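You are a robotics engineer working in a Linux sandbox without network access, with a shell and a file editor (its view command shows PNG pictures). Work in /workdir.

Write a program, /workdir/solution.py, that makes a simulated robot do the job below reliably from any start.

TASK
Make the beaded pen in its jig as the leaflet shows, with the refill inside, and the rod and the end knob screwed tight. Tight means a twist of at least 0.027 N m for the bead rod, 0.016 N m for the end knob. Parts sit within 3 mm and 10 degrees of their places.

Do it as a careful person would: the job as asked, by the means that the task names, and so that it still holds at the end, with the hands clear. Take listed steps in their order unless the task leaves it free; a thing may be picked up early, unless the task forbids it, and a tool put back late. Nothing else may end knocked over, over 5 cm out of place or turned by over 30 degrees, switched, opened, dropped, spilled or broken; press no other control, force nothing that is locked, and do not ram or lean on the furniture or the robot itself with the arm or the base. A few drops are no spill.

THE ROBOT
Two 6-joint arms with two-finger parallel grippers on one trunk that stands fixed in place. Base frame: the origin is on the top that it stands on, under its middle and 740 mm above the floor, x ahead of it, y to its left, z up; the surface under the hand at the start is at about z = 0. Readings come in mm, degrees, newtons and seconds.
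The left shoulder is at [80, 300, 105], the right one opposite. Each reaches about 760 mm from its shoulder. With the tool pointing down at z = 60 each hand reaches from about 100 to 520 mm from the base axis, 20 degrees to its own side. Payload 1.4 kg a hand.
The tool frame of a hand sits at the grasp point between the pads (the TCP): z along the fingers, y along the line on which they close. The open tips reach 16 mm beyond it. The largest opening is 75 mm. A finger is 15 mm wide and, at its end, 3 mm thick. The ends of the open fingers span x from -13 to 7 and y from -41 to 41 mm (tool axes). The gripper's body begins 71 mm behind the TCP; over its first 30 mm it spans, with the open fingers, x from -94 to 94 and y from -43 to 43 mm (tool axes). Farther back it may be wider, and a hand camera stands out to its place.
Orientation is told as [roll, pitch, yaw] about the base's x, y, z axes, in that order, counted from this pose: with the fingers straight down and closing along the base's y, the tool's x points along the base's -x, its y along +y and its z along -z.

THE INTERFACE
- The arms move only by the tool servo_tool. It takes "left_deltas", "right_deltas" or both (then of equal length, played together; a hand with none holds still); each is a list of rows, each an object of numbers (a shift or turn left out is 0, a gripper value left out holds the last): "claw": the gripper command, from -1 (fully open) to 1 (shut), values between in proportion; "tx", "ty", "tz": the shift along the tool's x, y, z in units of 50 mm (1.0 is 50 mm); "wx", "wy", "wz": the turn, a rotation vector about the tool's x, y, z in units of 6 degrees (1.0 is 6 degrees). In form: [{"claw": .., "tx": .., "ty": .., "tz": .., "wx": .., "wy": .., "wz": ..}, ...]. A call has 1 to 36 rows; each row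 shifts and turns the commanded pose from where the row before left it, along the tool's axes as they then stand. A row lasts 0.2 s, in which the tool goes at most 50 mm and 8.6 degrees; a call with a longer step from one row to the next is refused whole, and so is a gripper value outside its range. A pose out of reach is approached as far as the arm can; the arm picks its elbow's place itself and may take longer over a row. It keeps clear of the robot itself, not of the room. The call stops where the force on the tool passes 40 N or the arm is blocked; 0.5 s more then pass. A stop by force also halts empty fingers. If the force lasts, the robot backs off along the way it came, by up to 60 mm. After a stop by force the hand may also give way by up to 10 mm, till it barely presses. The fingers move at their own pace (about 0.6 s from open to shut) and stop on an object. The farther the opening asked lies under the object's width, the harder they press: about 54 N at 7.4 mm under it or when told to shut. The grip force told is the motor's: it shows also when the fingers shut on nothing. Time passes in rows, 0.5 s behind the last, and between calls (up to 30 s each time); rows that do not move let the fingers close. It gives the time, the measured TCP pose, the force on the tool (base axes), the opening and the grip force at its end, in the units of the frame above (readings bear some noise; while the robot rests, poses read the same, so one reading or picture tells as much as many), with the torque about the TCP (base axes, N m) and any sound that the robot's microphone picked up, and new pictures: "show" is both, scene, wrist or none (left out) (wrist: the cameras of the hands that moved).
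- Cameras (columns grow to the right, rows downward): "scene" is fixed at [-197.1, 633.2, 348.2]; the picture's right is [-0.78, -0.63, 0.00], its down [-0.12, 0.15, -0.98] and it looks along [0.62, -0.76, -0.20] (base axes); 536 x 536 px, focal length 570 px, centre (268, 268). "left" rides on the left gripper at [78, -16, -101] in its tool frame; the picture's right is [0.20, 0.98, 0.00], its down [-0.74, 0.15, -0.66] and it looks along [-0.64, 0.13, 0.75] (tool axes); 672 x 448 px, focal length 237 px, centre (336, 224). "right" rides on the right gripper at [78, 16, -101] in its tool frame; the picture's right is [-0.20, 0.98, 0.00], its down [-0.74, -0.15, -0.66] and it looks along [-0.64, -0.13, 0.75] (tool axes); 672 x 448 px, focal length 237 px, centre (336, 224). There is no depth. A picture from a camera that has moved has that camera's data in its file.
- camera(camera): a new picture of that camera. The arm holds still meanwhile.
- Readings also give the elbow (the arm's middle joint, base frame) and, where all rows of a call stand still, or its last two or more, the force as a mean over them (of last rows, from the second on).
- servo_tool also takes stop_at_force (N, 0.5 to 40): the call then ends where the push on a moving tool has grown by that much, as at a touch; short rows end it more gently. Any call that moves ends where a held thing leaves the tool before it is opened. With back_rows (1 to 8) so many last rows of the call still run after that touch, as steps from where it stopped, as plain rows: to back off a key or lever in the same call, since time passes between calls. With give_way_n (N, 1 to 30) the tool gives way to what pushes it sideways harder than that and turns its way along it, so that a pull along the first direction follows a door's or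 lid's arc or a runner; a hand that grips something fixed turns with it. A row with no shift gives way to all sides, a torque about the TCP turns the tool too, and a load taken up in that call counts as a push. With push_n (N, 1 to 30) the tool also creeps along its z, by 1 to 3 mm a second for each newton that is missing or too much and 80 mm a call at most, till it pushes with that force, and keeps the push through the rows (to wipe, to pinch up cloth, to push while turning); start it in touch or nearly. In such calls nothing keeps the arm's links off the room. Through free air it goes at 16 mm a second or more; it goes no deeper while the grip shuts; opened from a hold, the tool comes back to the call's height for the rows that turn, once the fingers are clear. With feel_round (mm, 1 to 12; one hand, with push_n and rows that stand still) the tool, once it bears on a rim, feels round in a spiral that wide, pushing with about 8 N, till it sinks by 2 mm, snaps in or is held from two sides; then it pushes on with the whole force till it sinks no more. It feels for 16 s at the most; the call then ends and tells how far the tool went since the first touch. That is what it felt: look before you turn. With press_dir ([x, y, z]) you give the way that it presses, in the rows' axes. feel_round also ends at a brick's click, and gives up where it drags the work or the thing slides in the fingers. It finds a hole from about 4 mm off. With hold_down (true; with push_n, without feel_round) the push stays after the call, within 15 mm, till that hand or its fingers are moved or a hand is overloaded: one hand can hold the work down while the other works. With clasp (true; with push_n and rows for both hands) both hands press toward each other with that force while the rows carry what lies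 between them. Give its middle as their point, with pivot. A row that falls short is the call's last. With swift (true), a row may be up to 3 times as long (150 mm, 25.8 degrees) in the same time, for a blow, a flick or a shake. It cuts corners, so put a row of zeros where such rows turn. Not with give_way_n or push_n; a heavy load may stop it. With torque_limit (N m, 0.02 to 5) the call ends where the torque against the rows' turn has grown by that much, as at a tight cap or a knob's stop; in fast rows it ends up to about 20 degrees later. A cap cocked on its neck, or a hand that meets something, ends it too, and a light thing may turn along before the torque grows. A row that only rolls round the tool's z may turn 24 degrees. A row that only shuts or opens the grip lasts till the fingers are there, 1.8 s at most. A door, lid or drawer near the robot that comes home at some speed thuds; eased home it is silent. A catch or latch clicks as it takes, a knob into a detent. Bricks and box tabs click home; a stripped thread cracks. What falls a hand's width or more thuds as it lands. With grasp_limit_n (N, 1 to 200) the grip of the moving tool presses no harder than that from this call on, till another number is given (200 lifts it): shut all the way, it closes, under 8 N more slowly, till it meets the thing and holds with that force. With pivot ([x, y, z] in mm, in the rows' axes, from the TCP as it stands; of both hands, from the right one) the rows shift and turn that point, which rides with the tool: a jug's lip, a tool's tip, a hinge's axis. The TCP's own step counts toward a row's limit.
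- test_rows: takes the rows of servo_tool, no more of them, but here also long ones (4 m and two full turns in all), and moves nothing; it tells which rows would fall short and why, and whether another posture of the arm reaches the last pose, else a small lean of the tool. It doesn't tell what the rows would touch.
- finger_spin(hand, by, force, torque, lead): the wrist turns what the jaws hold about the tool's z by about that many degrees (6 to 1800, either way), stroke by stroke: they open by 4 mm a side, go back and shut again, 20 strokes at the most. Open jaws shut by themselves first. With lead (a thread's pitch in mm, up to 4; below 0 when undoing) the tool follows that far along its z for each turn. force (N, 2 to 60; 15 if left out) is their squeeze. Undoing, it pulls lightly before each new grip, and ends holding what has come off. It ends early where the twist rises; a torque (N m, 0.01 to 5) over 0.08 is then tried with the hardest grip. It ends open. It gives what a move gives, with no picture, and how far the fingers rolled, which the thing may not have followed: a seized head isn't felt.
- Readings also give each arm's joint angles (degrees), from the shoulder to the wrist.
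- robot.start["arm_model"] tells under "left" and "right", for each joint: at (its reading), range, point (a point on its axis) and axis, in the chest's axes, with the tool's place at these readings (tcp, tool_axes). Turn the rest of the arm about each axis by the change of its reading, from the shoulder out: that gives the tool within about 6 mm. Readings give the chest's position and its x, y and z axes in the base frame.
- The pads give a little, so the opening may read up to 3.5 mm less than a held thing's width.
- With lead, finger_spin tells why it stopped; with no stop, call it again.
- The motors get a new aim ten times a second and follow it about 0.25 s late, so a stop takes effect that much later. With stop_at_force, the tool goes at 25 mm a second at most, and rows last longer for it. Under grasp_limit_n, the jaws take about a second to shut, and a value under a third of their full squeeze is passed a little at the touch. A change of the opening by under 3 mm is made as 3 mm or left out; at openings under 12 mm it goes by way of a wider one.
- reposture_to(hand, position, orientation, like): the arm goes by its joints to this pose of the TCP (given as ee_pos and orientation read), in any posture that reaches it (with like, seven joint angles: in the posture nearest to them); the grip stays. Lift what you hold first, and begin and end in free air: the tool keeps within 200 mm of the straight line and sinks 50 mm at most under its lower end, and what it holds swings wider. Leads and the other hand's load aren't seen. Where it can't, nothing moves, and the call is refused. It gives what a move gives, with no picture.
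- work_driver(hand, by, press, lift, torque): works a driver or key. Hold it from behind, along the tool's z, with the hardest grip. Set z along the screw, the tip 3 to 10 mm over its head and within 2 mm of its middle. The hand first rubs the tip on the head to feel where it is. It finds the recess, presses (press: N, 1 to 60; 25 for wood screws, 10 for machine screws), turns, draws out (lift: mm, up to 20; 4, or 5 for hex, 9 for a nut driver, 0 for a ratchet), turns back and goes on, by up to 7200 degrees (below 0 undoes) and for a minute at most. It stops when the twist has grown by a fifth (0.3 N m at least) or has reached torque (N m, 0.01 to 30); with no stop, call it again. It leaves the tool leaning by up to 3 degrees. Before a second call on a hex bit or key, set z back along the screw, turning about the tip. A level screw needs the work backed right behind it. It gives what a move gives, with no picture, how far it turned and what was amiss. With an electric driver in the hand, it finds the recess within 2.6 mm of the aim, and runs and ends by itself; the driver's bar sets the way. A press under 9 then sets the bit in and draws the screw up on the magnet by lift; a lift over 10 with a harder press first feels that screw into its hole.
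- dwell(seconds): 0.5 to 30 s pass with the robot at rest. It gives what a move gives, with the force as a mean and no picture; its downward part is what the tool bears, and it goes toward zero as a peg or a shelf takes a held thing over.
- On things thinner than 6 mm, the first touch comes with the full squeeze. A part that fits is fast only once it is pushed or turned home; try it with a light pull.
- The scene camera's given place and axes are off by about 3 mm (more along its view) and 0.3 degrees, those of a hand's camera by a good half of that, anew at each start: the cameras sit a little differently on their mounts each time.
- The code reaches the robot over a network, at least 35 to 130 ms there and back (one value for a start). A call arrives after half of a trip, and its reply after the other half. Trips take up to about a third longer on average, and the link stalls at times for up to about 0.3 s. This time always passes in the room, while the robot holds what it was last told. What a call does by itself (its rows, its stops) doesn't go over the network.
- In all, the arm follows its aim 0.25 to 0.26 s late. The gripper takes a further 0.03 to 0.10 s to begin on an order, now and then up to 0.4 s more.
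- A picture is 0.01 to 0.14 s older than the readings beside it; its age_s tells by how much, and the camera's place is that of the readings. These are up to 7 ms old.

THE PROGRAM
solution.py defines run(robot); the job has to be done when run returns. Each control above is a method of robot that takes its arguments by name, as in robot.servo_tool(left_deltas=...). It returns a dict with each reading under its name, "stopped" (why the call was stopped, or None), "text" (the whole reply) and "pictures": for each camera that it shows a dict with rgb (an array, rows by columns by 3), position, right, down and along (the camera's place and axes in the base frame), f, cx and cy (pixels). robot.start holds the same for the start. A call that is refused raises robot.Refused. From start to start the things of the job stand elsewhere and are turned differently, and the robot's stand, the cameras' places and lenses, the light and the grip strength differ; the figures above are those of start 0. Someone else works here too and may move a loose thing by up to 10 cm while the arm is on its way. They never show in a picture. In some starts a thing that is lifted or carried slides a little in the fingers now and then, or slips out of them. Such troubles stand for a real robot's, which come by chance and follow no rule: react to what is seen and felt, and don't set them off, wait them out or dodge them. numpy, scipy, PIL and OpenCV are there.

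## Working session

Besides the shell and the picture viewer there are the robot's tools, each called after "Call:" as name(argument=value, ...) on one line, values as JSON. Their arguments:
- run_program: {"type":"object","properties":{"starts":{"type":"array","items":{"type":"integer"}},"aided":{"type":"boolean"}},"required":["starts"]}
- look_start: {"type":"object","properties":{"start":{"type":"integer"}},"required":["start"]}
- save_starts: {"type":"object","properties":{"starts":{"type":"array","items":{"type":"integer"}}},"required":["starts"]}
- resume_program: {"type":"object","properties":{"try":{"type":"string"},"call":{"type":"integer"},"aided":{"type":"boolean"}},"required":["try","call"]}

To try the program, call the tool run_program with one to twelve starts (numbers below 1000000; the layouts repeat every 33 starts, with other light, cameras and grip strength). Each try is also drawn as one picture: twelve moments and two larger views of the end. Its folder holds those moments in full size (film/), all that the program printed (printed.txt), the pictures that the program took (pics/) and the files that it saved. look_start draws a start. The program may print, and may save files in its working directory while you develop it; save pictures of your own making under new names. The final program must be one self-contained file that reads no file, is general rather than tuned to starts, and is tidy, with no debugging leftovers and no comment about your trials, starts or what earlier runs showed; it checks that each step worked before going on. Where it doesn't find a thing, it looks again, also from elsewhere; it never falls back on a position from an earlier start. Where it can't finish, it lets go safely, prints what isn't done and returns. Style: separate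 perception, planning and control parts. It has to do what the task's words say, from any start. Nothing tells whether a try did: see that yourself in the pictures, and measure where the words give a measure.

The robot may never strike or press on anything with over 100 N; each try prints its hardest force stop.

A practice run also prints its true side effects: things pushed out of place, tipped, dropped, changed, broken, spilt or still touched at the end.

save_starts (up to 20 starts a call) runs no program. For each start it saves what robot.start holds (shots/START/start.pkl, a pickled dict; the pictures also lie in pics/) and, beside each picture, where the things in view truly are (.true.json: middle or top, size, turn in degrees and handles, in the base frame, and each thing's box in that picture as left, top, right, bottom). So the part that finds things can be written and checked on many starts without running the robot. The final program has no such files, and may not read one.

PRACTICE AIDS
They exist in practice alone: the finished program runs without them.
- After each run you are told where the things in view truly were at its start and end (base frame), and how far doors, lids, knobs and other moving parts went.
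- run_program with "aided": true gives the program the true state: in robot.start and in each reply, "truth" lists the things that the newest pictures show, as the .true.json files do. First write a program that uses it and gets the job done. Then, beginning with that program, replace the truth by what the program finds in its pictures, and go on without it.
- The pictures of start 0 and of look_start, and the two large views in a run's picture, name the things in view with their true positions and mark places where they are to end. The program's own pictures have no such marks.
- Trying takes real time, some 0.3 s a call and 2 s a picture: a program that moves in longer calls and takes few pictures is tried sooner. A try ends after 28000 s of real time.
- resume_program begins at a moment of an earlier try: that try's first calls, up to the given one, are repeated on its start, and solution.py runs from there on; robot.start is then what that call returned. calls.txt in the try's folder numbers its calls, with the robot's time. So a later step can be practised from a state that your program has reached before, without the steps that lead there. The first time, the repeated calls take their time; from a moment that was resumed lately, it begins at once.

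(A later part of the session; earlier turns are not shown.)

View /workdir/runs/002_start1/pics/000_scene.png

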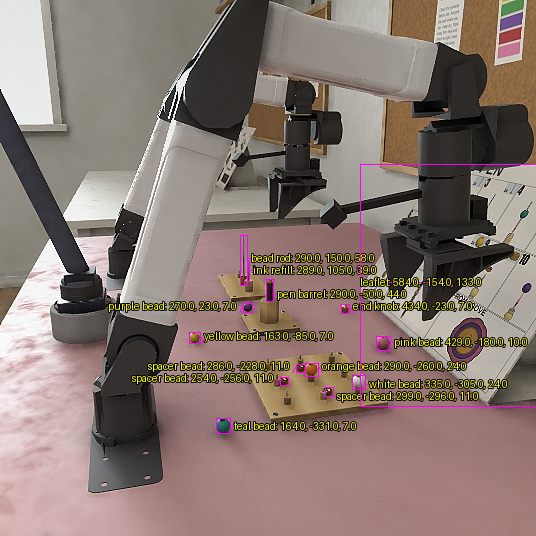

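```bash
cd /workdir; mkdir -p tmp; cat > tmp/mont.py <<'E'
import pickle, numpy as np, cv2, json
ims=[]
for s in range(20):
    d=pickle.load(open(f'shots/{s}/start.pkl','rb'))
    p=d['pictures']
    print(s,{c:(p[c]['rgb'].shape,p[c]['f'],p[c]['position'].tolist()) for c in p})
    im=cv2.resize(p['scene']['rgb'],(400,400)); cv2.putText(im,str(s),(5,25),0,1,(255,0,0),2); ims.append(im)
M=np.vstack([np.hstack(ims[i*5:i*5+5]) for i in range(4)])
cv2.imwrite('tmp/m.png',M[...,::-1])
for s in range(20):
    t=json.load(open(f'shots/{s}/pics/000_scene.true.json'))
    print(s)
    for o in sorted(t['things'],key=lambda o:o['name']): print('   ',o['name'],o['centre'],o['size'],o['yaw'],o['tilt'])
E
python3 tmp/mont.py
```

```text
0 {'scene': ((536, 536, 3), 570.2, [-197.1, 633.2, 348.2]), 'right': ((448, 672, 3), 236.6, [324.9, -281.9, 229.3]), 'left': ((448, 672, 3), 236.6, [321.0, 280.5, 224.1])}
1 {'scene': ((536, 536, 3), 536.8, [85.0, -836.0, 335.1]), 'right': ((448, 672, 3), 236.6, [322.7, -282.4, 230.0]), 'left': ((448, 672, 3), 236.6, [321.5, 282.0, 232.5])}
2 {'scene': ((536, 536, 3), 607.0, [11.5, 37.5, 939.1]), 'right': ((448, 672, 3), 236.6, [322.6, -282.7, 224.4]), 'left': ((448, 672, 3), 236.6, [321.1, 281.9, 216.8])}
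3 {'scene': ((536, 536, 3), 736.3, [27.3, 1141.1, 454.5]), 'right': ((448, 672, 3), 236.6, [324.0, -282.2, 223.5]), 'left': ((448, 672, 3), 236.6, [320.3, 281.2, 216.6])}
4 {'scene': ((536, 536, 3), 683.5, [36.7, 778.5, 428.8]), 'right': ((448, 672, 3), 236.6, [323.0, -279.4, 223.8]), 'left': ((448, 672, 3), 236.6, [322.9, 281.1, 216.1])}
5 {'scene': ((536, 536, 3), 736.3, [-518.0, 781.7, 370.3]), 'right': ((448, 672, 3), 236.6, [323.9, -282.0, 224.2]), 'left': ((448, 672, 3), 236.6, [321.5, 281.2, 216.5])}
6 {'scene': ((536, 536, 3), 736.3, [43.3, -1103.4, 469.5]), 'right': ((448, 672, 3), 236.6, [322.0, -280.1, 228.3]), 'left': ((448, 672, 3), 236.6, [322.6, 281.5, 221.4])}
7 {'scene': ((536, 536, 3), 663.2, [-28.7, 813.0, 360.6]), 'right': ((448, 672, 3), 236.6, [323.9, -281.0, 223.7]), 'left': ((448, 672, 3), 236.6, [322.1, 280.6, 208.9])}
8 {'scene': ((536, 536, 3), 562.6, [111.1, -122.7, 957.2]), 'right': ((448, 672, 3), 236.6, [322.1, -281.9, 223.9]), 'left': ((448, 672, 3), 236.6, [322.2, 281.6, 216.5])}
9 {'scene': ((536, 536, 3), 624.0, [-34.4, -49.9, 1001.3]), 'right': ((448, 672, 3), 236.6, [321.5, -281.6, 224.5]), 'left': ((448, 672, 3), 236.6, [322.1, 282.1, 217.0])}
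10 {'scene': ((536, 536, 3), 622.5, [63.2, -751.9, 321.2]), 'right': ((448, 672, 3), 236.6, [322.4, -282.5, 224.0]), 'left': ((448, 672, 3), 236.6, [323.1, 281.4, 220.5])}
11 {'scene': ((536, 536, 3), 578.0, [11.4, -16.5, 1005.1]), 'right': ((448, 672, 3), 236.6, [324.2, -281.2, 223.8]), 'left': ((448, 672, 3), 236.6, [321.9, 280.7, 216.4])}
12 {'scene': ((536, 536, 3), 646.6, [44.6, -75.2, 962.5]), 'right': ((448, 672, 3), 236.6, [323.9, -280.6, 224.1]), 'left': ((448, 672, 3), 236.6, [321.5, 280.6, 209.9])}
13 {'scene': ((536, 536, 3), 676.5, [-10.3, -100.6, 961.3]), 'right': ((448, 672, 3), 236.6, [323.7, -282.2, 224.7]), 'left': ((448, 672, 3), 236.6, [320.5, 280.9, 217.2])}
14 {'scene': ((536, 536, 3), 626.7, [54.8, -22.7, 978.1]), 'right': ((448, 672, 3), 236.6, [324.0, -279.7, 222.1]), 'left': ((448, 672, 3), 236.6, [322.7, 280.5, 214.6])}
15 {'scene': ((536, 536, 3), 679.8, [4.0, -80.9, 956.8]), 'right': ((448, 672, 3), 236.6, [324.4, -281.8, 224.1]), 'left': ((448, 672, 3), 236.6, [321.9, 280.6, 214.0])}
16 {'scene': ((536, 536, 3), 736.3, [-583.7, -1199.5, 724.9]), 'right': ((448, 672, 3), 236.6, [323.4, -282.3, 223.9]), 'left': ((448, 672, 3), 236.6, [321.1, 281.6, 216.6])}
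17 {'scene': ((536, 536, 3), 621.1, [-143.5, -363.9, 804.4]), 'right': ((448, 672, 3), 236.6, [322.1, -281.9, 222.9]), 'left': ((448, 672, 3), 236.6, [322.5, 282.5, 214.2])}
18 {'scene': ((536, 536, 3), 657.7, [-75.8, -289.9, 842.2]), 'right': ((448, 672, 3), 236.6, [323.2, -281.7, 227.3]), 'left': ((448, 672, 3), 236.6, [322.0, 281.0, 219.9])}
19 {'scene': ((536, 536, 3), 680.9, [-11.0, -23.8, 973.0]), 'right': ((448, 672, 3), 236.6, [323.1, -280.8, 225.7]), 'left': ((448, 672, 3), 236.6, [321.3, 280.1, 217.4])}
0
    bead rod [340.0, 250.0, 58.0] [14.0, 14.0, 100.0] -90.0 0
    end knob [437.0, 244.0, 7.0] [12.0, 12.0, 13.0] -122.0 0
    ink refill [339.0, 205.0, 39.0] [3.0, 3.0, 62.0] -90.0 2
    leaflet [583.0, -58.0, 133.0] [420.0, 193.0, 265.0] -96.0 0
    orange bead [340.0, -160.0, 24.0] [16.0, 16.0, 14.0] -90.0 0
    pink bead [136.0, -107.0, 10.0] [21.0, 21.0, 20.0] -52.0 57
    purple bead [442.0, 156.0, 7.0] [16.0, 16.0, 14.0] -169.0 0
    spacer bead [295.0, -115.0, 20.0] [12.0, 12.0, 5.0] -90.0 0
    spacer bead [364.0, -126.0, 11.0] [12.0, 12.0, 5.0] -93.0 0
    teal bead [204.0, -53.0, 7.0] [16.0, 16.0, 14.0] -156.0 0
    white bead [385.0, -205.0, 24.0] [16.0, 16.0, 14.0] -90.0 0
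    yellow bead [405.0, 123.0, 7.0] [16.0, 16.0, 14.0] -144.0 0
1
    bead rod [290.0, 150.0, 58.0] [14.0, 14.0, 100.0] -90.0 0
    end knob [434.0, -23.0, 7.0] [12.0, 12.0, 13.0] 162.0 0
    ink refill [289.0, 105.0, 39.0] [3.0, 3.0, 62.0] -90.0 2
    leaflet [584.0, -154.0, 133.0] [420.0, 193.0, 265.0] -93.0 0
    orange bead [290.0, -260.0, 24.0] [16.0, 16.0, 14.0] -90.0 0
    pen barrel [290.0, -50.0, 44.0] [10.0, 12.0, 71.0] -90.0 0
    pink bead [429.0, -180.0, 10.0] [21.0, 21.0, 20.0] 73.0 0
    purple bead [270.0, 23.0, 7.0] [16.0, 16.0, 14.0] -97.0 0
    spacer bead [286.0, -228.0, 11.0] [12.0, 12.0, 5.0] -99.0 0
    spacer bead [299.0, -296.0, 11.0] [12.0, 12.0, 5.0] -109.0 0
    spacer bead [254.0, -256.0, 11.0] [12.0, 12.0, 5.0] -76.0 0
    teal bead [164.0, -331.0, 7.0] [16.0, 16.0, 14.0] 73.0 0
    white bead [335.0, -305.0, 24.0] [16.0, 16.0, 14.0] -90.0 0
    yellow bead [163.0, -85.0, 7.0] [16.0, 16.0, 14.0] -5.0 0
2
    bead rod [340.0, 300.0, 58.0] [14.0, 14.0, 100.0] -90.0 0
    end knob [258.0, 160.0, 7.0] [12.0, 12.0, 13.0] -131.0 0
    ink refill [339.0, 255.0, 39.0] [3.0, 3.0, 62.0] -90.0 2
    leaflet [643.0, 29.0, 133.0] [420.0, 193.0, 265.0] -92.0 0
    orange bead [340.0, -110.0, 24.0] [16.0, 16.0, 14.0] -90.0 0
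    pen barrel [340.0, 100.0, 44.0] [10.0, 12.0, 71.0] -90.0 0
    pink bead [405.0, 74.0, 10.0] [21.0, 21.0, 20.0] 79.0 0
    purple bead [220.0, -93.0, 7.0] [16.0, 16.0, 14.0] 164.0 0
    spacer bead [304.0, -80.0, 11.0] [12.0, 12.0, 5.0] -110.0 0
    spacer bead [328.0, -154.0, 11.0] [12.0, 12.0, 5.0] -108.0 0
    spacer bead [373.0, -88.0, 11.0] [12.0, 12.0, 5.0] -88.0 0
    teal bead [348.0, 62.0, 15.0] [16.0, 16.0, 14.0] -38.0 0
    white bead [385.0, -155.0, 24.0] [16.0, 16.0, 14.0] -90.0 0
    yellow bead [380.0, -14.0, 7.0] [16.0, 16.0, 14.0] 135.0 0
3
    bead rod [290.0, 200.0, 58.0] [14.0, 14.0, 100.0] -90.0 0
    end knob [358.0, 138.0, 7.0] [12.0, 12.0, 13.0] -141.0 0
    ink refill [289.0, 155.0, 39.0] [3.0, 3.0, 62.0] -90.0 2
    leaflet [551.0, 105.0, 133.0] [420.0, 193.0, 265.0] -102.0 0
    orange bead [290.0, -210.0, 24.0] [16.0, 16.0, 14.0] -90.0 0
    pen barrel [290.0, 0.0, 44.0] [10.0, 12.0, 71.0] -90.0 0
    pink bead [188.0, 22.0, 10.0] [21.0, 21.0, 20.0] 12.0 0
    teal bead [387.0, -246.0, 7.0] [16.0, 16.0, 14.0] 90.0 0
    white bead [335.0, -255.0, 24.0] [16.0, 16.0, 14.0] -90.0 0
    yellow bead [375.0, -306.0, 7.0] [16.0, 16.0, 14.0] -126.0 0
4
    bead rod [340.0, 350.0, 58.0] [14.0, 14.0, 100.0] -90.0 0
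    end knob [404.0, 166.0, 7.0] [12.0, 12.0, 13.0] -38.0 0
    ink refill [339.0, 305.0, 39.0] [3.0, 3.0, 62.0] -90.0 2
    leaflet [572.0, 36.0, 133.0] [420.0, 193.0, 265.0] -89.0 0
    orange bead [340.0, -60.0, 24.0] [16.0, 16.0, 14.0] -90.0 0
    pen barrel [340.0, 150.0, 44.0] [10.0, 12.0, 71.0] -90.0 0
    pink bead [438.0, 240.0, 10.0] [21.0, 21.0, 20.0] -143.0 0
    purple bead [250.0, 102.0, 7.0] [16.0, 16.0, 14.0] 94.0 0
    spacer bead [329.0, -12.0, 11.0] [12.0, 12.0, 5.0] -81.0 0
    spacer bead [295.0, -105.0, 20.0] [12.0, 12.0, 5.0] -90.0 0
    spacer bead [302.0, -42.0, 11.0] [12.0, 12.0, 5.0] -65.0 0
    teal bead [427.0, 86.0, 7.0] [16.0, 16.0, 14.0] 169.0 0
    white bead [385.0, -105.0, 24.0] [16.0, 16.0, 14.0] -90.0 0
    yellow bead [228.0, -17.0, 7.0] [16.0, 16.0, 14.0] 170.0 0
5
    bead rod [340.0, 250.0, 58.0] [14.0, 14.0, 100.0] -90.0 0
    end knob [333.0, -41.0, 7.0] [12.0, 12.0, 13.0] 12.0 0
    ink refill [339.0, 205.0, 39.0] [3.0, 3.0, 62.0] -90.0 2
    leaflet [613.0, 40.0, 133.0] [420.0, 193.0, 265.0] -89.0 0
    orange bead [340.0, -160.0, 24.0] [16.0, 16.0, 14.0] -90.0 0
    pink bead [446.0, -74.0, 10.0] [21.0, 21.0, 20.0] -155.0 79
    purple bead [200.0, -138.0, 7.0] [16.0, 16.0, 14.0] -49.0 0
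    spacer bead [351.0, -196.0, 11.0] [12.0, 12.0, 5.0] -80.0 0
    spacer bead [375.0, -161.0, 11.0] [12.0, 12.0, 5.0] -65.0 0
    teal bead [466.0, 9.0, 7.0] [16.0, 16.0, 14.0] -55.0 0
    white bead [385.0, -205.0, 24.0] [16.0, 16.0, 14.0] -90.0 0
    yellow bead [400.0, 247.0, 7.0] [16.0, 16.0, 14.0] 63.0 100
6
    bead rod [340.0, 250.0, 58.0] [14.0, 14.0, 100.0] -90.0 0
    end knob [410.0, 345.0, 7.0] [12.0, 12.0, 13.0] 118.0 0
    ink refill [339.0, 205.0, 39.0] [3.0, 3.0, 62.0] -90.0 2
    leaflet [593.0, 7.0, 133.0] [420.0, 193.0, 265.0] -74.0 0
    orange bead [340.0, -160.0, 24.0] [16.0, 16.0, 14.0] -90.0 0
    pen barrel [340.0, 50.0, 44.0] [10.0, 12.0, 71.0] -90.0 0
    pink bead [247.0, 25.0, 10.0] [21.0, 21.0, 20.0] -83.0 0
    purple bead [212.0, 117.0, 7.0] [16.0, 16.0, 14.0] 84.0 0
    spacer bead [312.0, -124.0, 11.0] [12.0, 12.0, 5.0] -66.0 0
    spacer bead [305.0, -202.0, 11.0] [12.0, 12.0, 5.0] -89.0 0
    spacer bead [304.0, -156.0, 14.0] [12.0, 12.0, 5.0] -75.0 52
    teal bead [380.0, -5.0, 7.0] [16.0, 16.0, 14.0] 129.0 0
    white bead [385.0, -205.0, 24.0] [16.0, 16.0, 14.0] -90.0 0
    yellow bead [291.0, -288.0, 7.0] [16.0, 16.0, 14.0] -33.0 0
7
    bead rod [340.0, 350.0, 58.0] [14.0, 14.0, 100.0] -90.0 0
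    end knob [242.0, 381.0, 7.0] [12.0, 12.0, 13.0] 147.0 0
    ink refill [339.0, 305.0, 39.0] [3.0, 3.0, 62.0] -90.0 2
    leaflet [611.0, 28.0, 133.0] [420.0, 193.0, 265.0] -81.0 0
    orange bead [340.0, -60.0, 24.0] [16.0, 16.0, 14.0] -90.0 0
    pen barrel [340.0, 150.0, 44.0] [10.0, 12.0, 71.0] -90.0 0
    pink bead [442.0, 164.0, 10.0] [21.0, 21.0, 20.0] 41.0 101
    purple bead [431.0, 306.0, 7.0] [16.0, 16.0, 14.0] 103.0 0
    spacer bead [309.0, -12.0, 11.0] [12.0, 12.0, 5.0] -88.0 0
    spacer bead [307.0, -95.0, 11.0] [12.0, 12.0, 5.0] -98.0 0
    spacer bead [294.0, -48.0, 11.0] [12.0, 12.0, 5.0] -103.0 0
    teal bead [267.0, 119.0, 7.0] [16.0, 16.0, 14.0] -124.0 0
    white bead [385.0, -105.0, 24.0] [16.0, 16.0, 14.0] -90.0 0
    yellow bead [247.0, 20.0, 7.0] [16.0, 16.0, 14.0] 67.0 0
8
    bead rod [340.0, 250.0, 58.0] [14.0, 14.0, 100.0] -90.0 0
    end knob [372.0, -37.0, 7.0] [12.0, 12.0, 13.0] 19.0 0
    ink refill [339.0, 205.0, 39.0] [3.0, 3.0, 62.0] -90.0 2
    leaflet [645.0, 12.0, 133.0] [420.0, 193.0, 265.0] -81.0 0
    orange bead [340.0, -160.0, 24.0] [16.0, 16.0, 14.0] -90.0 0
    pen barrel [340.0, 50.0, 44.0] [10.0, 12.0, 71.0] -90.0 0
    pink bead [271.0, 19.0, 10.0] [21.0, 21.0, 20.0] -48.0 0
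    purple bead [466.0, -213.0, 7.0] [16.0, 16.0, 14.0] 49.0 0
    spacer bead [351.0, -119.0, 11.0] [12.0, 12.0, 5.0] -88.0 0
    spacer bead [315.0, -192.0, 11.0] [12.0, 12.0, 5.0] -82.0 0
    spacer bead [303.0, -148.0, 11.0] [12.0, 12.0, 5.0] -105.0 0
    teal bead [483.0, -60.0, 7.0] [16.0, 16.0, 14.0] 4.0 0
    white bead [385.0, -205.0, 24.0] [16.0, 16.0, 14.0] -90.0 0
    yellow bead [434.0, 199.0, 7.0] [16.0, 16.0, 14.0] 6.0 0
9
    bead rod [340.0, 250.0, 58.0] [14.0, 14.0, 100.0] -90.0 0
    end knob [337.0, 283.0, 15.0] [12.0, 12.0, 13.0] -28.0 0
    ink refill [339.0, 205.0, 39.0] [3.0, 3.0, 62.0] -90.0 2
    leaflet [557.0, 148.0, 133.0] [420.0, 193.0, 265.0] -98.0 0
    orange bead [340.0, -160.0, 24.0] [16.0, 16.0, 14.0] -90.0 0
    pen barrel [340.0, 50.0, 44.0] [10.0, 12.0, 71.0] -90.0 0
    pink bead [391.0, 90.0, 10.0] [21.0, 21.0, 20.0] 144.0 0
    purple bead [310.0, -42.0, 7.0] [16.0, 16.0, 14.0] 152.0 0
    spacer bead [295.0, -115.0, 20.0] [12.0, 12.0, 5.0] -90.0 0
    spacer bead [314.0, -191.0, 11.0] [12.0, 12.0, 5.0] -87.0 0
    spacer bead [294.0, -146.0, 11.0] [12.0, 12.0, 5.0] -102.0 0
    teal bead [203.0, -197.0, 7.0] [16.0, 16.0, 14.0] -126.0 0
    white bead [385.0, -205.0, 24.0] [16.0, 16.0, 14.0] -90.0 0
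    yellow bead [464.0, -161.0, 7.0] [16.0, 16.0, 14.0] 97.0 0
10
    bead rod [340.0, 200.0, 58.0] [14.0, 14.0, 100.0] -90.0 0
    end knob [310.0, -24.0, 15.0] [12.0, 12.0, 13.0] -131.0 0
    ink refill [339.0, 155.0, 39.0] [3.0, 3.0, 62.0] -90.0 2
    leaflet [592.0, -17.0, 133.0] [420.0, 193.0, 265.0] -89.0 0
    orange bead [340.0, -210.0, 24.0] [16.0, 16.0, 14.0] -90.0 0
    pen barrel [340.0, 0.0, 44.0] [10.0, 12.0, 71.0] -90.0 0
    pink bead [389.0, 121.0, 10.0] [21.0, 21.0, 20.0] -110.0 0
    purple bead [443.0, -67.0, 7.0] [16.0, 16.0, 14.0] -76.0 0
    spacer bead [321.0, -180.0, 11.0] [12.0, 12.0, 5.0] -90.0 0
    spacer bead [299.0, -243.0, 11.0] [12.0, 12.0, 5.0] -102.0 0
    spacer bead [353.0, -170.0, 11.0] [12.0, 12.0, 5.0] -78.0 0
    teal bead [235.0, -247.0, 7.0] [16.0, 16.0, 14.0] -171.0 0
    white bead [385.0, -255.0, 24.0] [16.0, 16.0, 14.0] -90.0 0
    yellow bead [422.0, -158.0, 7.0] [16.0, 16.0, 14.0] 54.0 0
11
    bead rod [340.0, 150.0, 58.0] [14.0, 14.0, 100.0] -90.0 0
    end knob [480.0, -17.0, 7.0] [12.0, 12.0, 13.0] 118.0 0
    ink refill [339.0, 105.0, 39.0] [3.0, 3.0, 62.0] -90.0 2
    leaflet [636.0, 43.0, 133.0] [420.0, 193.0, 265.0] -92.0 0
    orange bead [340.0, -260.0, 24.0] [16.0, 16.0, 14.0] -90.0 0
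    pen barrel [340.0, -50.0, 44.0] [10.0, 12.0, 71.0] -90.0 0
    pink bead [347.0, -396.0, 10.0] [21.0, 21.0, 20.0] -81.0 0
    purple bead [216.0, -279.0, 7.0] [16.0, 16.0, 14.0] -8.0 0
    spacer bead [307.0, -227.0, 11.0] [12.0, 12.0, 5.0] -88.0 0
    spacer bead [328.0, -305.0, 11.0] [12.0, 12.0, 5.0] -70.0 0
    spacer bead [294.0, -294.0, 11.0] [12.0, 12.0, 5.0] -82.0 0
    teal bead [270.0, -173.0, 7.0] [16.0, 16.0, 14.0] -163.0 0
    white bead [385.0, -305.0, 24.0] [16.0, 16.0, 14.0] -90.0 0
    yellow bead [408.0, 114.0, 7.0] [16.0, 16.0, 14.0] 137.0 0
12
    bead rod [340.0, 200.0, 58.0] [14.0, 14.0, 100.0] -90.0 0
    end knob [422.0, -74.0, 7.0] [12.0, 12.0, 13.0] 73.0 0
    ink refill [339.0, 155.0, 39.0] [3.0, 3.0, 62.0] -90.0 2
    leaflet [555.0, -41.0, 133.0] [420.0, 193.0, 265.0] -93.0 0
    orange bead [340.0, -210.0, 24.0] [16.0, 16.0, 14.0] -90.0 0
    pen barrel [340.0, 0.0, 44.0] [10.0, 12.0, 71.0] -90.0 0
    pink bead [405.0, 116.0, 10.0] [21.0, 21.0, 20.0] -22.0 0
    purple bead [336.0, 111.0, 7.0] [16.0, 16.0, 14.0] 93.0 0
    spacer bead [310.0, -164.0, 11.0] [12.0, 12.0, 5.0] -75.0 0
    spacer bead [295.0, -255.0, 20.0] [12.0, 12.0, 5.0] -90.0 0
    spacer bead [293.0, -221.0, 11.0] [12.0, 12.0, 5.0] -88.0 0
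    teal bead [294.0, 115.0, 7.0] [16.0, 16.0, 14.0] 132.0 80
    white bead [385.0, -255.0, 24.0] [16.0, 16.0, 14.0] -90.0 0
    yellow bead [196.0, -248.0, 7.0] [16.0, 16.0, 14.0] -149.0 0
13
    bead rod [290.0, 250.0, 58.0] [14.0, 14.0, 100.0] -90.0 0
    end knob [279.0, 144.0, 7.0] [12.0, 12.0, 13.0] -32.0 0
    ink refill [289.0, 205.0, 39.0] [3.0, 3.0, 62.0] -90.0 2
    leaflet [581.0, 13.0, 133.0] [420.0, 193.0, 265.0] -74.0 0
    orange bead [290.0, -160.0, 24.0] [16.0, 16.0, 14.0] -90.0 0
    pen barrel [290.0, 50.0, 44.0] [10.0, 12.0, 71.0] -90.0 0
    pink bead [384.0, 2.0, 10.0] [21.0, 21.0, 20.0] 26.0 0
    purple bead [341.0, -60.0, 7.0] [16.0, 16.0, 14.0] 31.0 0
    spacer bead [328.0, -139.0, 11.0] [12.0, 12.0, 5.0] -104.0 0
    spacer bead [265.0, -194.0, 11.0] [12.0, 12.0, 5.0] -86.0 0
    spacer bead [261.0, -127.0, 11.0] [12.0, 12.0, 5.0] -97.0 0
    teal bead [207.0, -265.0, 7.0] [16.0, 16.0, 14.0] -39.0 0
    white bead [335.0, -205.0, 24.0] [16.0, 16.0, 14.0] -90.0 0
    yellow bead [203.0, -111.0, 7.0] [16.0, 16.0, 14.0] -8.0 0
14
    bead rod [340.0, 200.0, 58.0] [14.0, 14.0, 100.0] -90.0 0
    end knob [448.0, 190.0, 7.0] [12.0, 12.0, 13.0] -50.0 0
    ink refill [339.0, 155.0, 39.0] [3.0, 3.0, 62.0] -90.0 2
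    leaflet [620.0, 28.0, 133.0] [420.0, 193.0, 265.0] -105.0 0
    orange bead [340.0, -210.0, 24.0] [16.0, 16.0, 14.0] -90.0 0
    pen barrel [340.0, 0.0, 44.0] [10.0, 12.0, 71.0] -90.0 0
    pink bead [285.0, 26.0, 10.0] [21.0, 21.0, 20.0] -9.0 0
    purple bead [251.0, -272.0, 7.0] [16.0, 16.0, 14.0] -137.0 0
    spacer bead [295.0, -165.0, 20.0] [12.0, 12.0, 5.0] -90.0 0
    spacer bead [311.0, -247.0, 11.0] [12.0, 12.0, 5.0] -108.0 0
    spacer bead [375.0, -212.0, 14.0] [12.0, 12.0, 5.0] -88.0 47
    teal bead [396.0, -290.0, 7.0] [16.0, 16.0, 14.0] 140.0 0
    white bead [385.0, -255.0, 24.0] [16.0, 16.0, 14.0] -90.0 0
    yellow bead [277.0, 131.0, 7.0] [16.0, 16.0, 14.0] -126.0 0
15
    bead rod [340.0, 250.0, 58.0] [14.0, 14.0, 100.0] -90.0 0
    end knob [345.0, 134.0, 7.0] [12.0, 12.0, 13.0] 5.0 0
    ink refill [339.0, 205.0, 39.0] [3.0, 3.0, 62.0] -90.0 2
    leaflet [622.0, -51.0, 133.0] [420.0, 193.0, 265.0] -78.0 0
    orange bead [340.0, -160.0, 24.0] [16.0, 16.0, 14.0] -90.0 0
    pen barrel [340.0, 50.0, 44.0] [10.0, 12.0, 71.0] -90.0 0
    pink bead [370.0, -150.0, 18.0] [21.0, 21.0, 20.0] 122.0 101
    purple bead [231.0, 164.0, 7.0] [16.0, 16.0, 14.0] 63.0 0
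    spacer bead [315.0, -126.0, 11.0] [12.0, 12.0, 5.0] -94.0 0
    spacer bead [331.0, -207.0, 14.0] [12.0, 12.0, 5.0] -82.0 51
    spacer bead [301.0, -167.0, 14.0] [12.0, 12.0, 5.0] -103.0 53
    teal bead [271.0, -270.0, 7.0] [16.0, 16.0, 14.0] 58.0 0
    white bead [385.0, -205.0, 24.0] [16.0, 16.0, 14.0] -90.0 0
    yellow bead [440.0, -34.0, 7.0] [16.0, 16.0, 14.0] -49.0 0
16
    bead rod [290.0, 250.0, 58.0] [14.0, 14.0, 100.0] -90.0 0
    end knob [194.0, 18.0, 7.0] [12.0, 12.0, 13.0] 14.0 0
    leaflet [594.0, 40.0, 133.0] [420.0, 193.0, 265.0] -91.0 0
    orange bead [290.0, -160.0, 24.0] [16.0, 16.0, 14.0] -90.0 0
    pen barrel [290.0, 50.0, 44.0] [10.0, 12.0, 71.0] -90.0 0
    pink bead [381.0, -196.0, 10.0] [21.0, 21.0, 20.0] -30.0 0
    purple bead [361.0, 47.0, 7.0] [16.0, 16.0, 14.0] -89.0 0
    spacer bead [331.0, -146.0, 11.0] [12.0, 12.0, 5.0] -97.0 0
    teal bead [396.0, -84.0, 7.0] [16.0, 16.0, 14.0] -57.0 0
    white bead [335.0, -205.0, 24.0] [16.0, 16.0, 14.0] -90.0 0
    yellow bead [282.0, 139.0, 7.0] [16.0, 16.0, 14.0] -158.0 0
17
    bead rod [340.0, 200.0, 58.0] [14.0, 14.0, 100.0] -90.0 0
    end knob [219.0, 116.0, 7.0] [12.0, 12.0, 13.0] -133.0 0
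    ink refill [339.0, 155.0, 39.0] [3.0, 3.0, 62.0] -90.0 2
    leaflet [635.0, 54.0, 133.0] [420.0, 193.0, 265.0] -101.0 0
    orange bead [340.0, -210.0, 24.0] [16.0, 16.0, 14.0] -90.0 0
    pen barrel [340.0, 0.0, 44.0] [10.0, 12.0, 71.0] -90.0 0
    pink bead [456.0, -37.0, 10.0] [21.0, 21.0, 20.0] -126.0 0
    purple bead [307.0, 100.0, 7.0] [16.0, 16.0, 14.0] -18.0 0
    spacer bead [355.0, -169.0, 11.0] [12.0, 12.0, 5.0] -102.0 0
    spacer bead [313.0, -169.0, 11.0] [12.0, 12.0, 5.0] -62.0 0
    spacer bead [324.0, -258.0, 11.0] [12.0, 12.0, 5.0] -91.0 0
    teal bead [233.0, -333.0, 7.0] [16.0, 16.0, 14.0] 138.0 0
    white bead [385.0, -255.0, 24.0] [16.0, 16.0, 14.0] -90.0 0
    yellow bead [353.0, -32.0, 15.0] [16.0, 16.0, 14.0] -169.0 0
18
    bead rod [340.0, 200.0, 58.0] [14.0, 14.0, 100.0] -90.0 0
    end knob [419.0, 58.0, 7.0] [12.0, 12.0, 13.0] -63.0 0
    ink refill [339.0, 155.0, 39.0] [3.0, 3.0, 62.0] -90.0 2
    leaflet [620.0, 25.0, 133.0] [420.0, 193.0, 265.0] -103.0 0
    orange bead [340.0, -210.0, 24.0] [16.0, 16.0, 14.0] -90.0 0
    pen barrel [340.0, 0.0, 44.0] [10.0, 12.0, 71.0] -90.0 0
    pink bead [433.0, -96.0, 10.0] [21.0, 21.0, 20.0] -146.0 0
    purple bead [270.0, 3.0, 7.0] [16.0, 16.0, 14.0] 45.0 0
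    spacer bead [313.0, -169.0, 11.0] [12.0, 12.0, 5.0] -76.0 0
    spacer bead [319.0, -246.0, 11.0] [12.0, 12.0, 5.0] -87.0 0
    spacer bead [305.0, -203.0, 11.0] [12.0, 12.0, 5.0] -95.0 0
    teal bead [205.0, 56.0, 7.0] [16.0, 16.0, 14.0] -84.0 0
    white bead [385.0, -255.0, 24.0] [16.0, 16.0, 14.0] -90.0 0
    yellow bead [308.0, -75.0, 7.0] [16.0, 16.0, 14.0] -172.0 80
19
    bead rod [340.0, 250.0, 58.0] [14.0, 14.0, 100.0] -90.0 0
    end knob [420.0, 2.0, 7.0] [12.0, 12.0, 13.0] 8.0 0
    ink refill [339.0, 205.0, 39.0] [3.0, 3.0, 62.0] -90.0 2
    leaflet [612.0, 134.0, 133.0] [420.0, 193.0, 265.0] -84.0 0
    orange bead [340.0, -160.0, 24.0] [16.0, 16.0, 14.0] -90.0 0
    pen barrel [340.0, 50.0, 44.0] [10.0, 12.0, 71.0] -90.0 0
    pink bead [449.0, -63.0, 10.0] [21.0, 21.0, 20.0] -145.0 0
    purple bead [435.0, 195.0, 7.0] [16.0, 16.0, 14.0] -149.0 0
    spacer bead [306.0, -126.0, 11.0] [12.0, 12.0, 5.0] -82.0 0
    spacer bead [294.0, -190.0, 11.0] [12.0, 12.0, 5.0] -82.0 0
    spacer bead [345.0, -124.0, 11.0] [12.0, 12.0, 5.0] -79.0 0
    teal bead [326.0, -266.0, 7.0] [16.0, 16.0, 14.0] -179.0 0
    white bead [385.0, -205.0, 24.0] [16.0, 16.0, 14.0] -90.0 0
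    yellow bead [226.0, -197.0, 7.0] [16.0, 16.0, 14.0] 153.0 0
```

View /workdir/tmp/m.png

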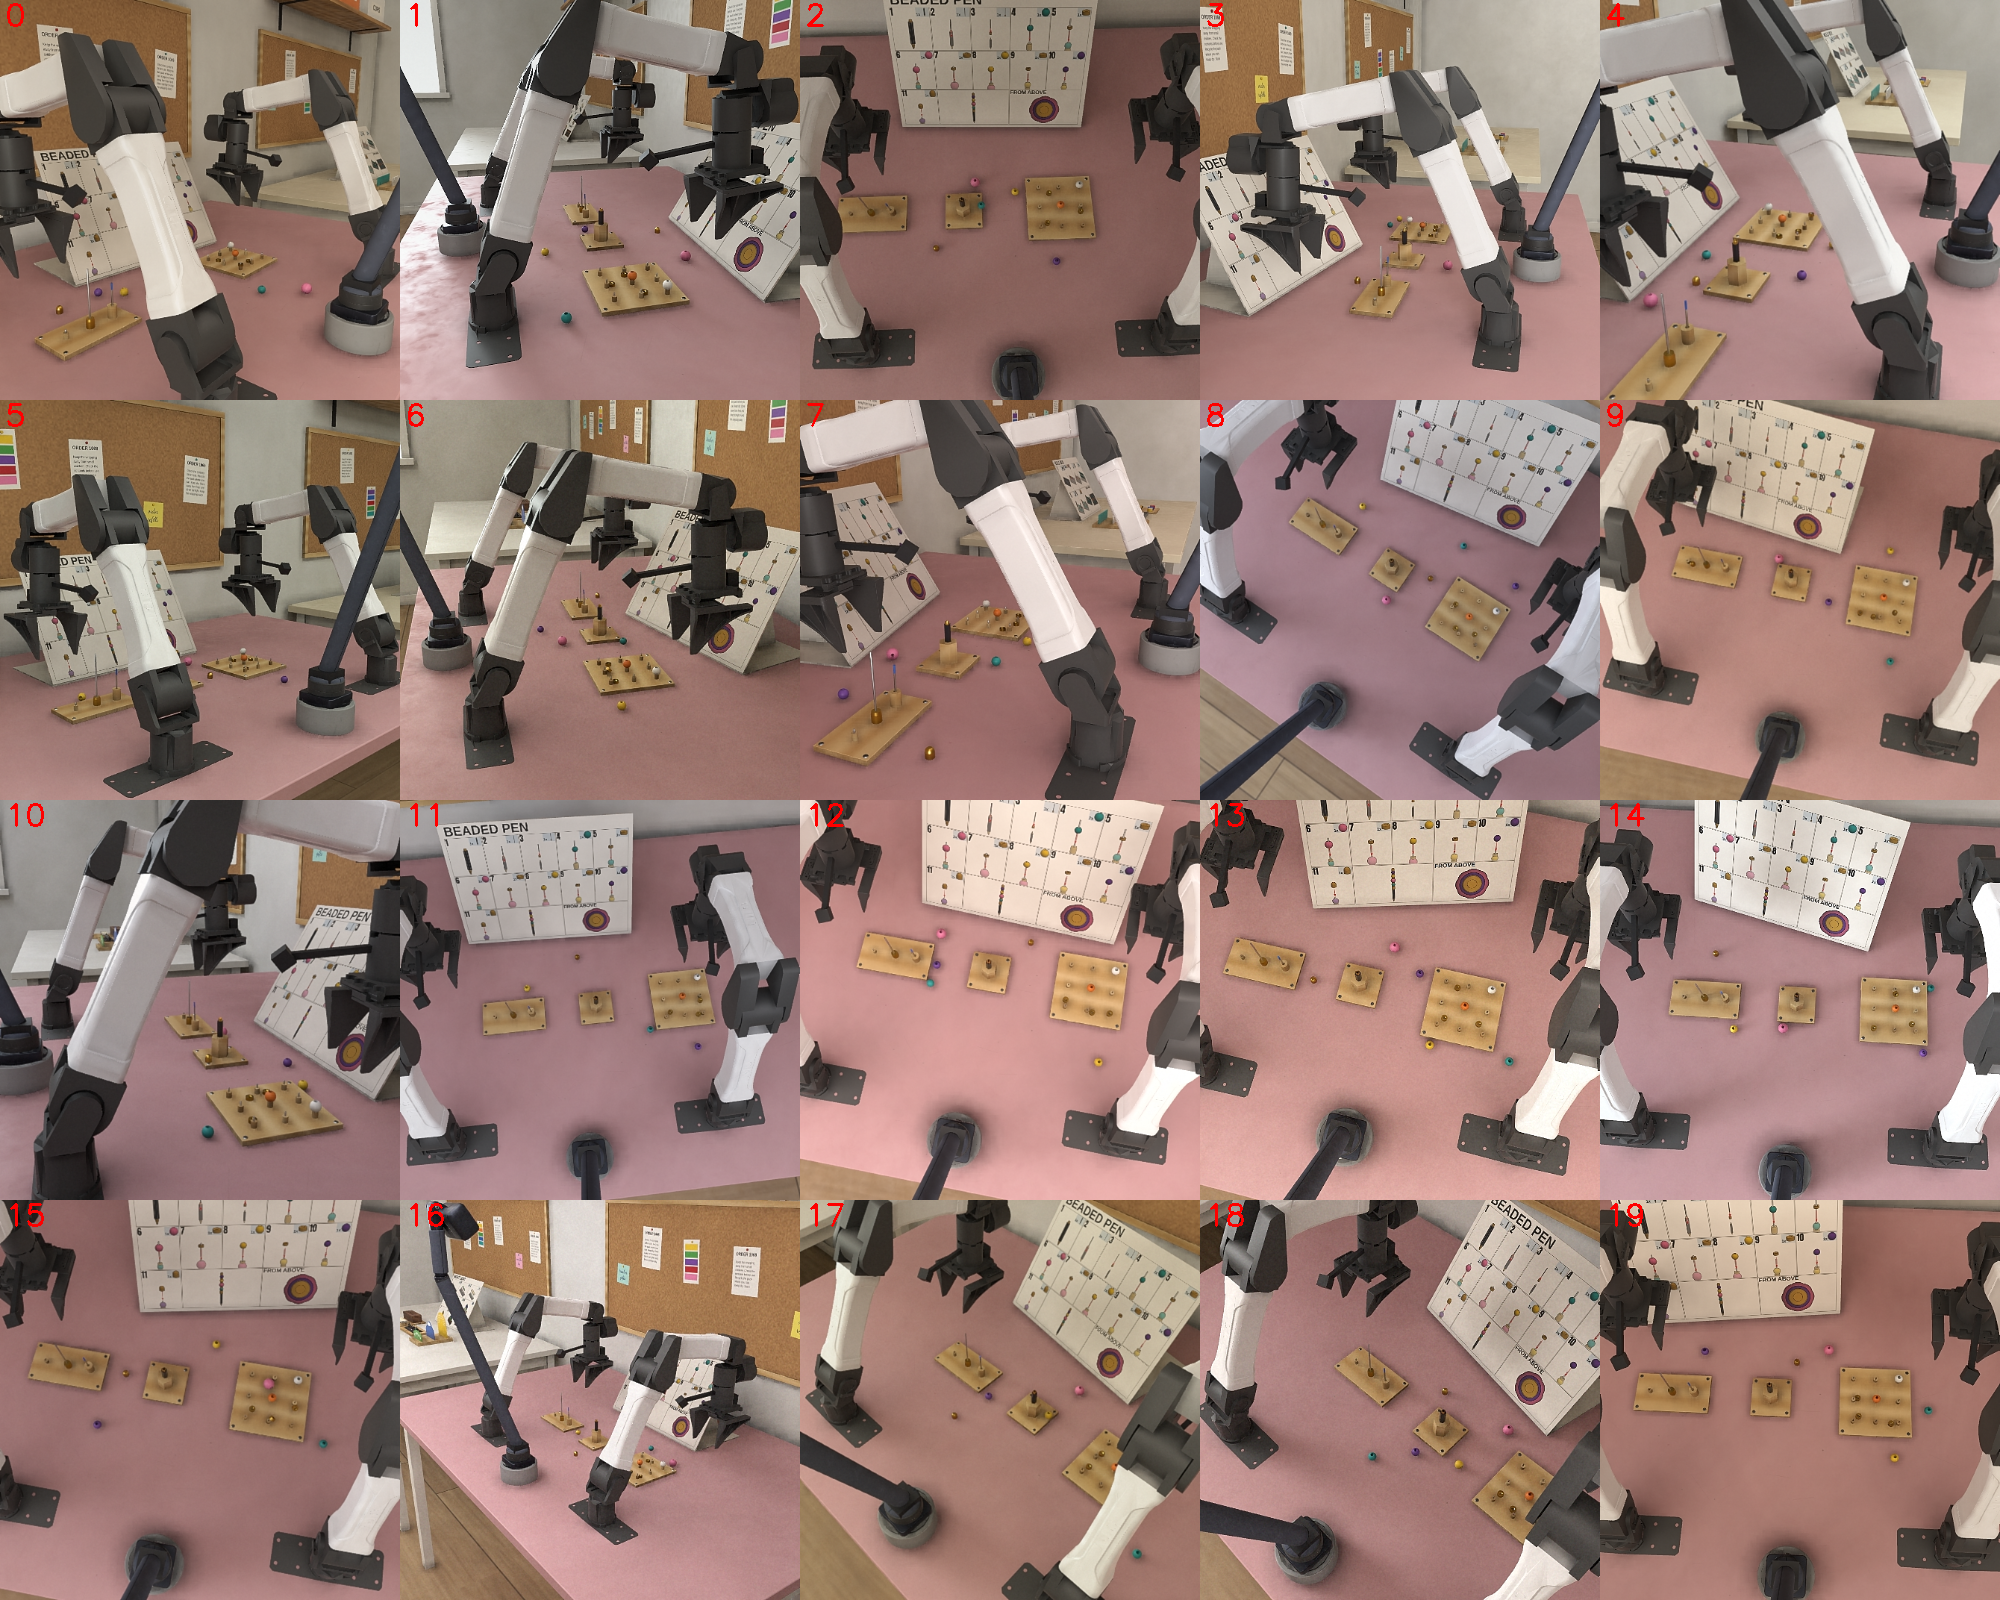

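Call:
save_starts(starts=[20,21,22,23,24,25,26,27,28,29,30,31,32,33,34,35,66,67])

```text
shots/20: start.pkl, pics/000_scene.true.json, pics/000_right.true.json, pics/000_left.true.json
shots/21: start.pkl, pics/000_scene.true.json, pics/000_right.true.json, pics/000_left.true.json
shots/22: start.pkl, pics/000_scene.true.json, pics/000_right.true.json, pics/000_left.true.json
shots/23: start.pkl, pics/000_scene.true.json, pics/000_right.true.json, pics/000_left.true.json
shots/24: start.pkl, pics/000_scene.true.json, pics/000_right.true.json, pics/000_left.true.json
shots/25: start.pkl, pics/000_scene.true.json, pics/000_right.true.json, pics/000_left.true.json
shots/26: start.pkl, pics/000_scene.true.json, pics/000_right.true.json, pics/000_left.true.json
shots/27: start.pkl, pics/000_scene.true.json, pics/000_right.true.json, pics/000_left.true.json
shots/28: start.pkl, pics/000_scene.true.json, pics/000_right.true.json, pics/000_left.true.json
shots/29: start.pkl, pics/000_scene.true.json, pics/000_right.true.json, pics/000_left.true.json
shots/30: start.pkl, pics/000_scene.true.json, pics/000_right.true.json, pics/000_left.true.json
shots/31: start.pkl, pics/000_scene.true.json, pics/000_right.true.json, pics/000_left.true.json
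shots/32: start.pkl, pics/000_scene.true.json, pics/000_right.true.json, pics/000_left.true.json
shots/33: start.pkl, pics/000_scene.true.json, pics/000_right.true.json, pics/000_left.true.json
shots/34: start.pkl, pics/000_scene.true.json, pics/000_right.true.json, pics/000_left.true.json
shots/35: start.pkl, pics/000_scene.true.json, pics/000_right.true.json, pics/000_left.true.json
shots/66: start.pkl, pics/000_scene.true.json, pics/000_right.true.json, pics/000_left.true.json
shots/67: start.pkl, pics/000_scene.true.json, pics/000_right.true.json, pics/000_left.true.json
```

```bash
cd /workdir; cat > tmp/tab.py <<'E'
import json,os,pickle
for s in list(range(36))+[66,67]:
    T={}
    for c in ['scene','left','right']:
        t=json.load(open(f'shots/{s}/pics/000_{c}.true.json'))
        for o in t['things']: T[(o['name'],tuple(o['centre']))]=o
    d=pickle.load(open(f'shots/{s}/start.pkl','rb'))
    out=[]
    for (n,c),o in sorted(T.items()):
        if n in('ink refill','white bead','orange bead','pen barrel'): continue
        out.append(f"{n.split()[0][:4]}({c[0]:.0f},{c[1]:.0f},{c[2]:.0f}"+(f" T{o['tilt']}" if o['tilt'] else '')+(f" y{o['yaw']:.0f}" if n=='leaflet' else '')+')')
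    if s>=20: print(s,' '.join(out), d['scene']['position'] if 'scene' in d else d['pictures']['scene']['position'])
E
python3 tmp/tab.py; python3 -c "
import cv2
im=cv2.imread('shots/11/pics/000_scene.png')[10:200,40:320]
cv2.imwrite('tmp/a.png',cv2.resize(im,None,fx=5,fy=5,interpolation=cv2.INTER_CUBIC))"
```

```text
20 bead(340,250,58) end(266,335,6 T90) leaf(570,-80,133 y-88) purp(413,9,7) spac(344,-130,11) spac(345,-196,11) spac(377,-174,11) teal(224,37,7) [-429.1  893.5  536.1]
21 bead(340,200,58) end(345,-30,15) leaf(617,-42,133 y-85) pink(312,-113,10) purp(264,40,7) spac(325,-170,11) spac(353,-251,11) spac(375,-182,11) teal(328,-347,7) yell(441,165,7) [ 91.4 161.1 979.3]
22 bead(340,150,58) end(246,-19,7) leaf(582,46,133 y-82) pink(421,-182,10) purp(297,28,7) spac(294,-229,11) spac(327,-227,11) spac(334,-295,11) teal(209,-41,7) yell(419,-20,7 T60) [  125.7 -1158.6   423.1]
23 bead(290,200,58) end(210,88,7) leaf(604,45,133 y-83) pink(304,100,10 T79) purp(174,66,7) spac(273,-243,11) spac(274,-180,11) spac(332,-182,11) teal(433,-156,7) yell(359,-115,7) [ 127.8  -96.8 1009.8]
24 bead(290,250,58) end(398,222,7) leaf(561,120,133 y-80) pink(290,-283,10 T180) purp(362,98,7) spac(245,-205,20) spac(254,-110,14 T47) spac(333,-171,14 T90) teal(330,-70,7) yell(283,142,7) [ 147.2 -769.6  417.4]
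25 bead(290,150,58) end(308,197,15) leaf(604,-63,133 y-87) pink(418,28,10) purp(230,-370,7 T80) spac(250,-289,11) spac(264,-221,11) spac(294,-292,11) yell(255,48,7) [-270.9 -632.7  471.8]
26 bead(340,200,58) leaf(650,23,133 y-96) pink(220,66,10) purp(475,10,7) spac(306,-240,11) spac(354,-254,11) teal(216,-94,7) yell(363,-299,7) [-536.3 -725.9  543.5]
27 bead(340,200,58) end(319,245,15) leaf(640,77,133 y-102) pink(361,-335,10) purp(266,161,7) spac(302,-175,11) spac(310,-258,11) spac(340,-243,11) teal(427,-131,7) yell(316,-78,7 T120) [-124.7 -744.5  344.4]
28 bead(290,200,58) end(232,6,7) leaf(514,86,133 y-90) pink(179,-99,10) purp(367,-101,7) spac(245,-210,20) spac(272,-244,11) spac(301,-165,11) teal(196,-34,7) yell(388,9,7) [ 1.000e-01 -3.540e+01  9.888e+02]
29 bead(340,150,58) end(260,40,7) leaf(587,41,133 y-87) pink(451,-53,10) purp(437,-117,7) spac(306,-248,11) spac(313,-293,11) spac(353,-219,11) teal(233,-244,7) yell(281,-42,7) [ 104.3  -25.  1007.1]
30 bead(290,150,58) end(162,61,7) leaf(549,41,133 y-72) pink(431,-260,10) purp(198,-289,7) spac(258,-219,11) spac(262,-293,11) teal(236,-139,7) yell(340,-174,7) [  191.9 -1202.2   533.7]
31 bead(340,250,58) end(211,-22,7) leaf(616,96,133 y-83) pink(242,-137,10) purp(333,128,7 T80) spac(306,-170,11) spac(350,-196,11) spac(375,-162,11) teal(464,-76,7) yell(341,-13,7) [  84.9 -225.8  933. ]
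32 bead(340,200,58) end(211,-19,7) leaf(593,80,133 y-106) pink(348,-34,18) purp(388,70,7) spac(318,-178,11) spac(368,-178,11) teal(421,-184,7) yell(471,-210,7) [-379.  -359.3  530.7]
33 bead(340,250,58) end(437,244,7) leaf(583,-58,133 y-96) pink(136,-107,10 T57) purp(442,156,7) spac(295,-115,20) spac(308,-167,11) spac(364,-126,11) teal(204,-53,7) yell(405,123,7) [ 28.2 103.8 957.9]
34 bead(290,150,58) end(434,-23,7) leaf(584,-154,133 y-93) pink(429,-180,10) purp(270,23,7) spac(254,-256,11) spac(286,-228,11) spac(299,-296,11) teal(164,-331,7) yell(163,-85,7) [-194.2  451.5  738.2]
35 bead(340,300,58) end(258,160,7) leaf(643,29,133 y-92) pink(405,74,10) purp(220,-93,7) spac(304,-80,11) spac(328,-154,11) spac(373,-88,11) teal(348,62,15) yell(380,-14,7) [ 49.7  50.8 952.3]
66 bead(340,250,58) end(437,244,7) leaf(583,-58,133 y-96) pink(136,-107,10 T57) purp(442,156,7) spac(295,-115,20) spac(364,-126,11) teal(204,-53,7) yell(405,123,7) [-194.   636.9  341.7]
67 bead(290,150,58) end(434,-23,7) leaf(584,-154,133 y-93) pink(429,-180,10) purp(270,23,7) spac(254,-256,11) spac(286,-228,11) spac(299,-296,11) teal(164,-331,7) yell(163,-85,7) [-189.6  453.7  740.5]
```

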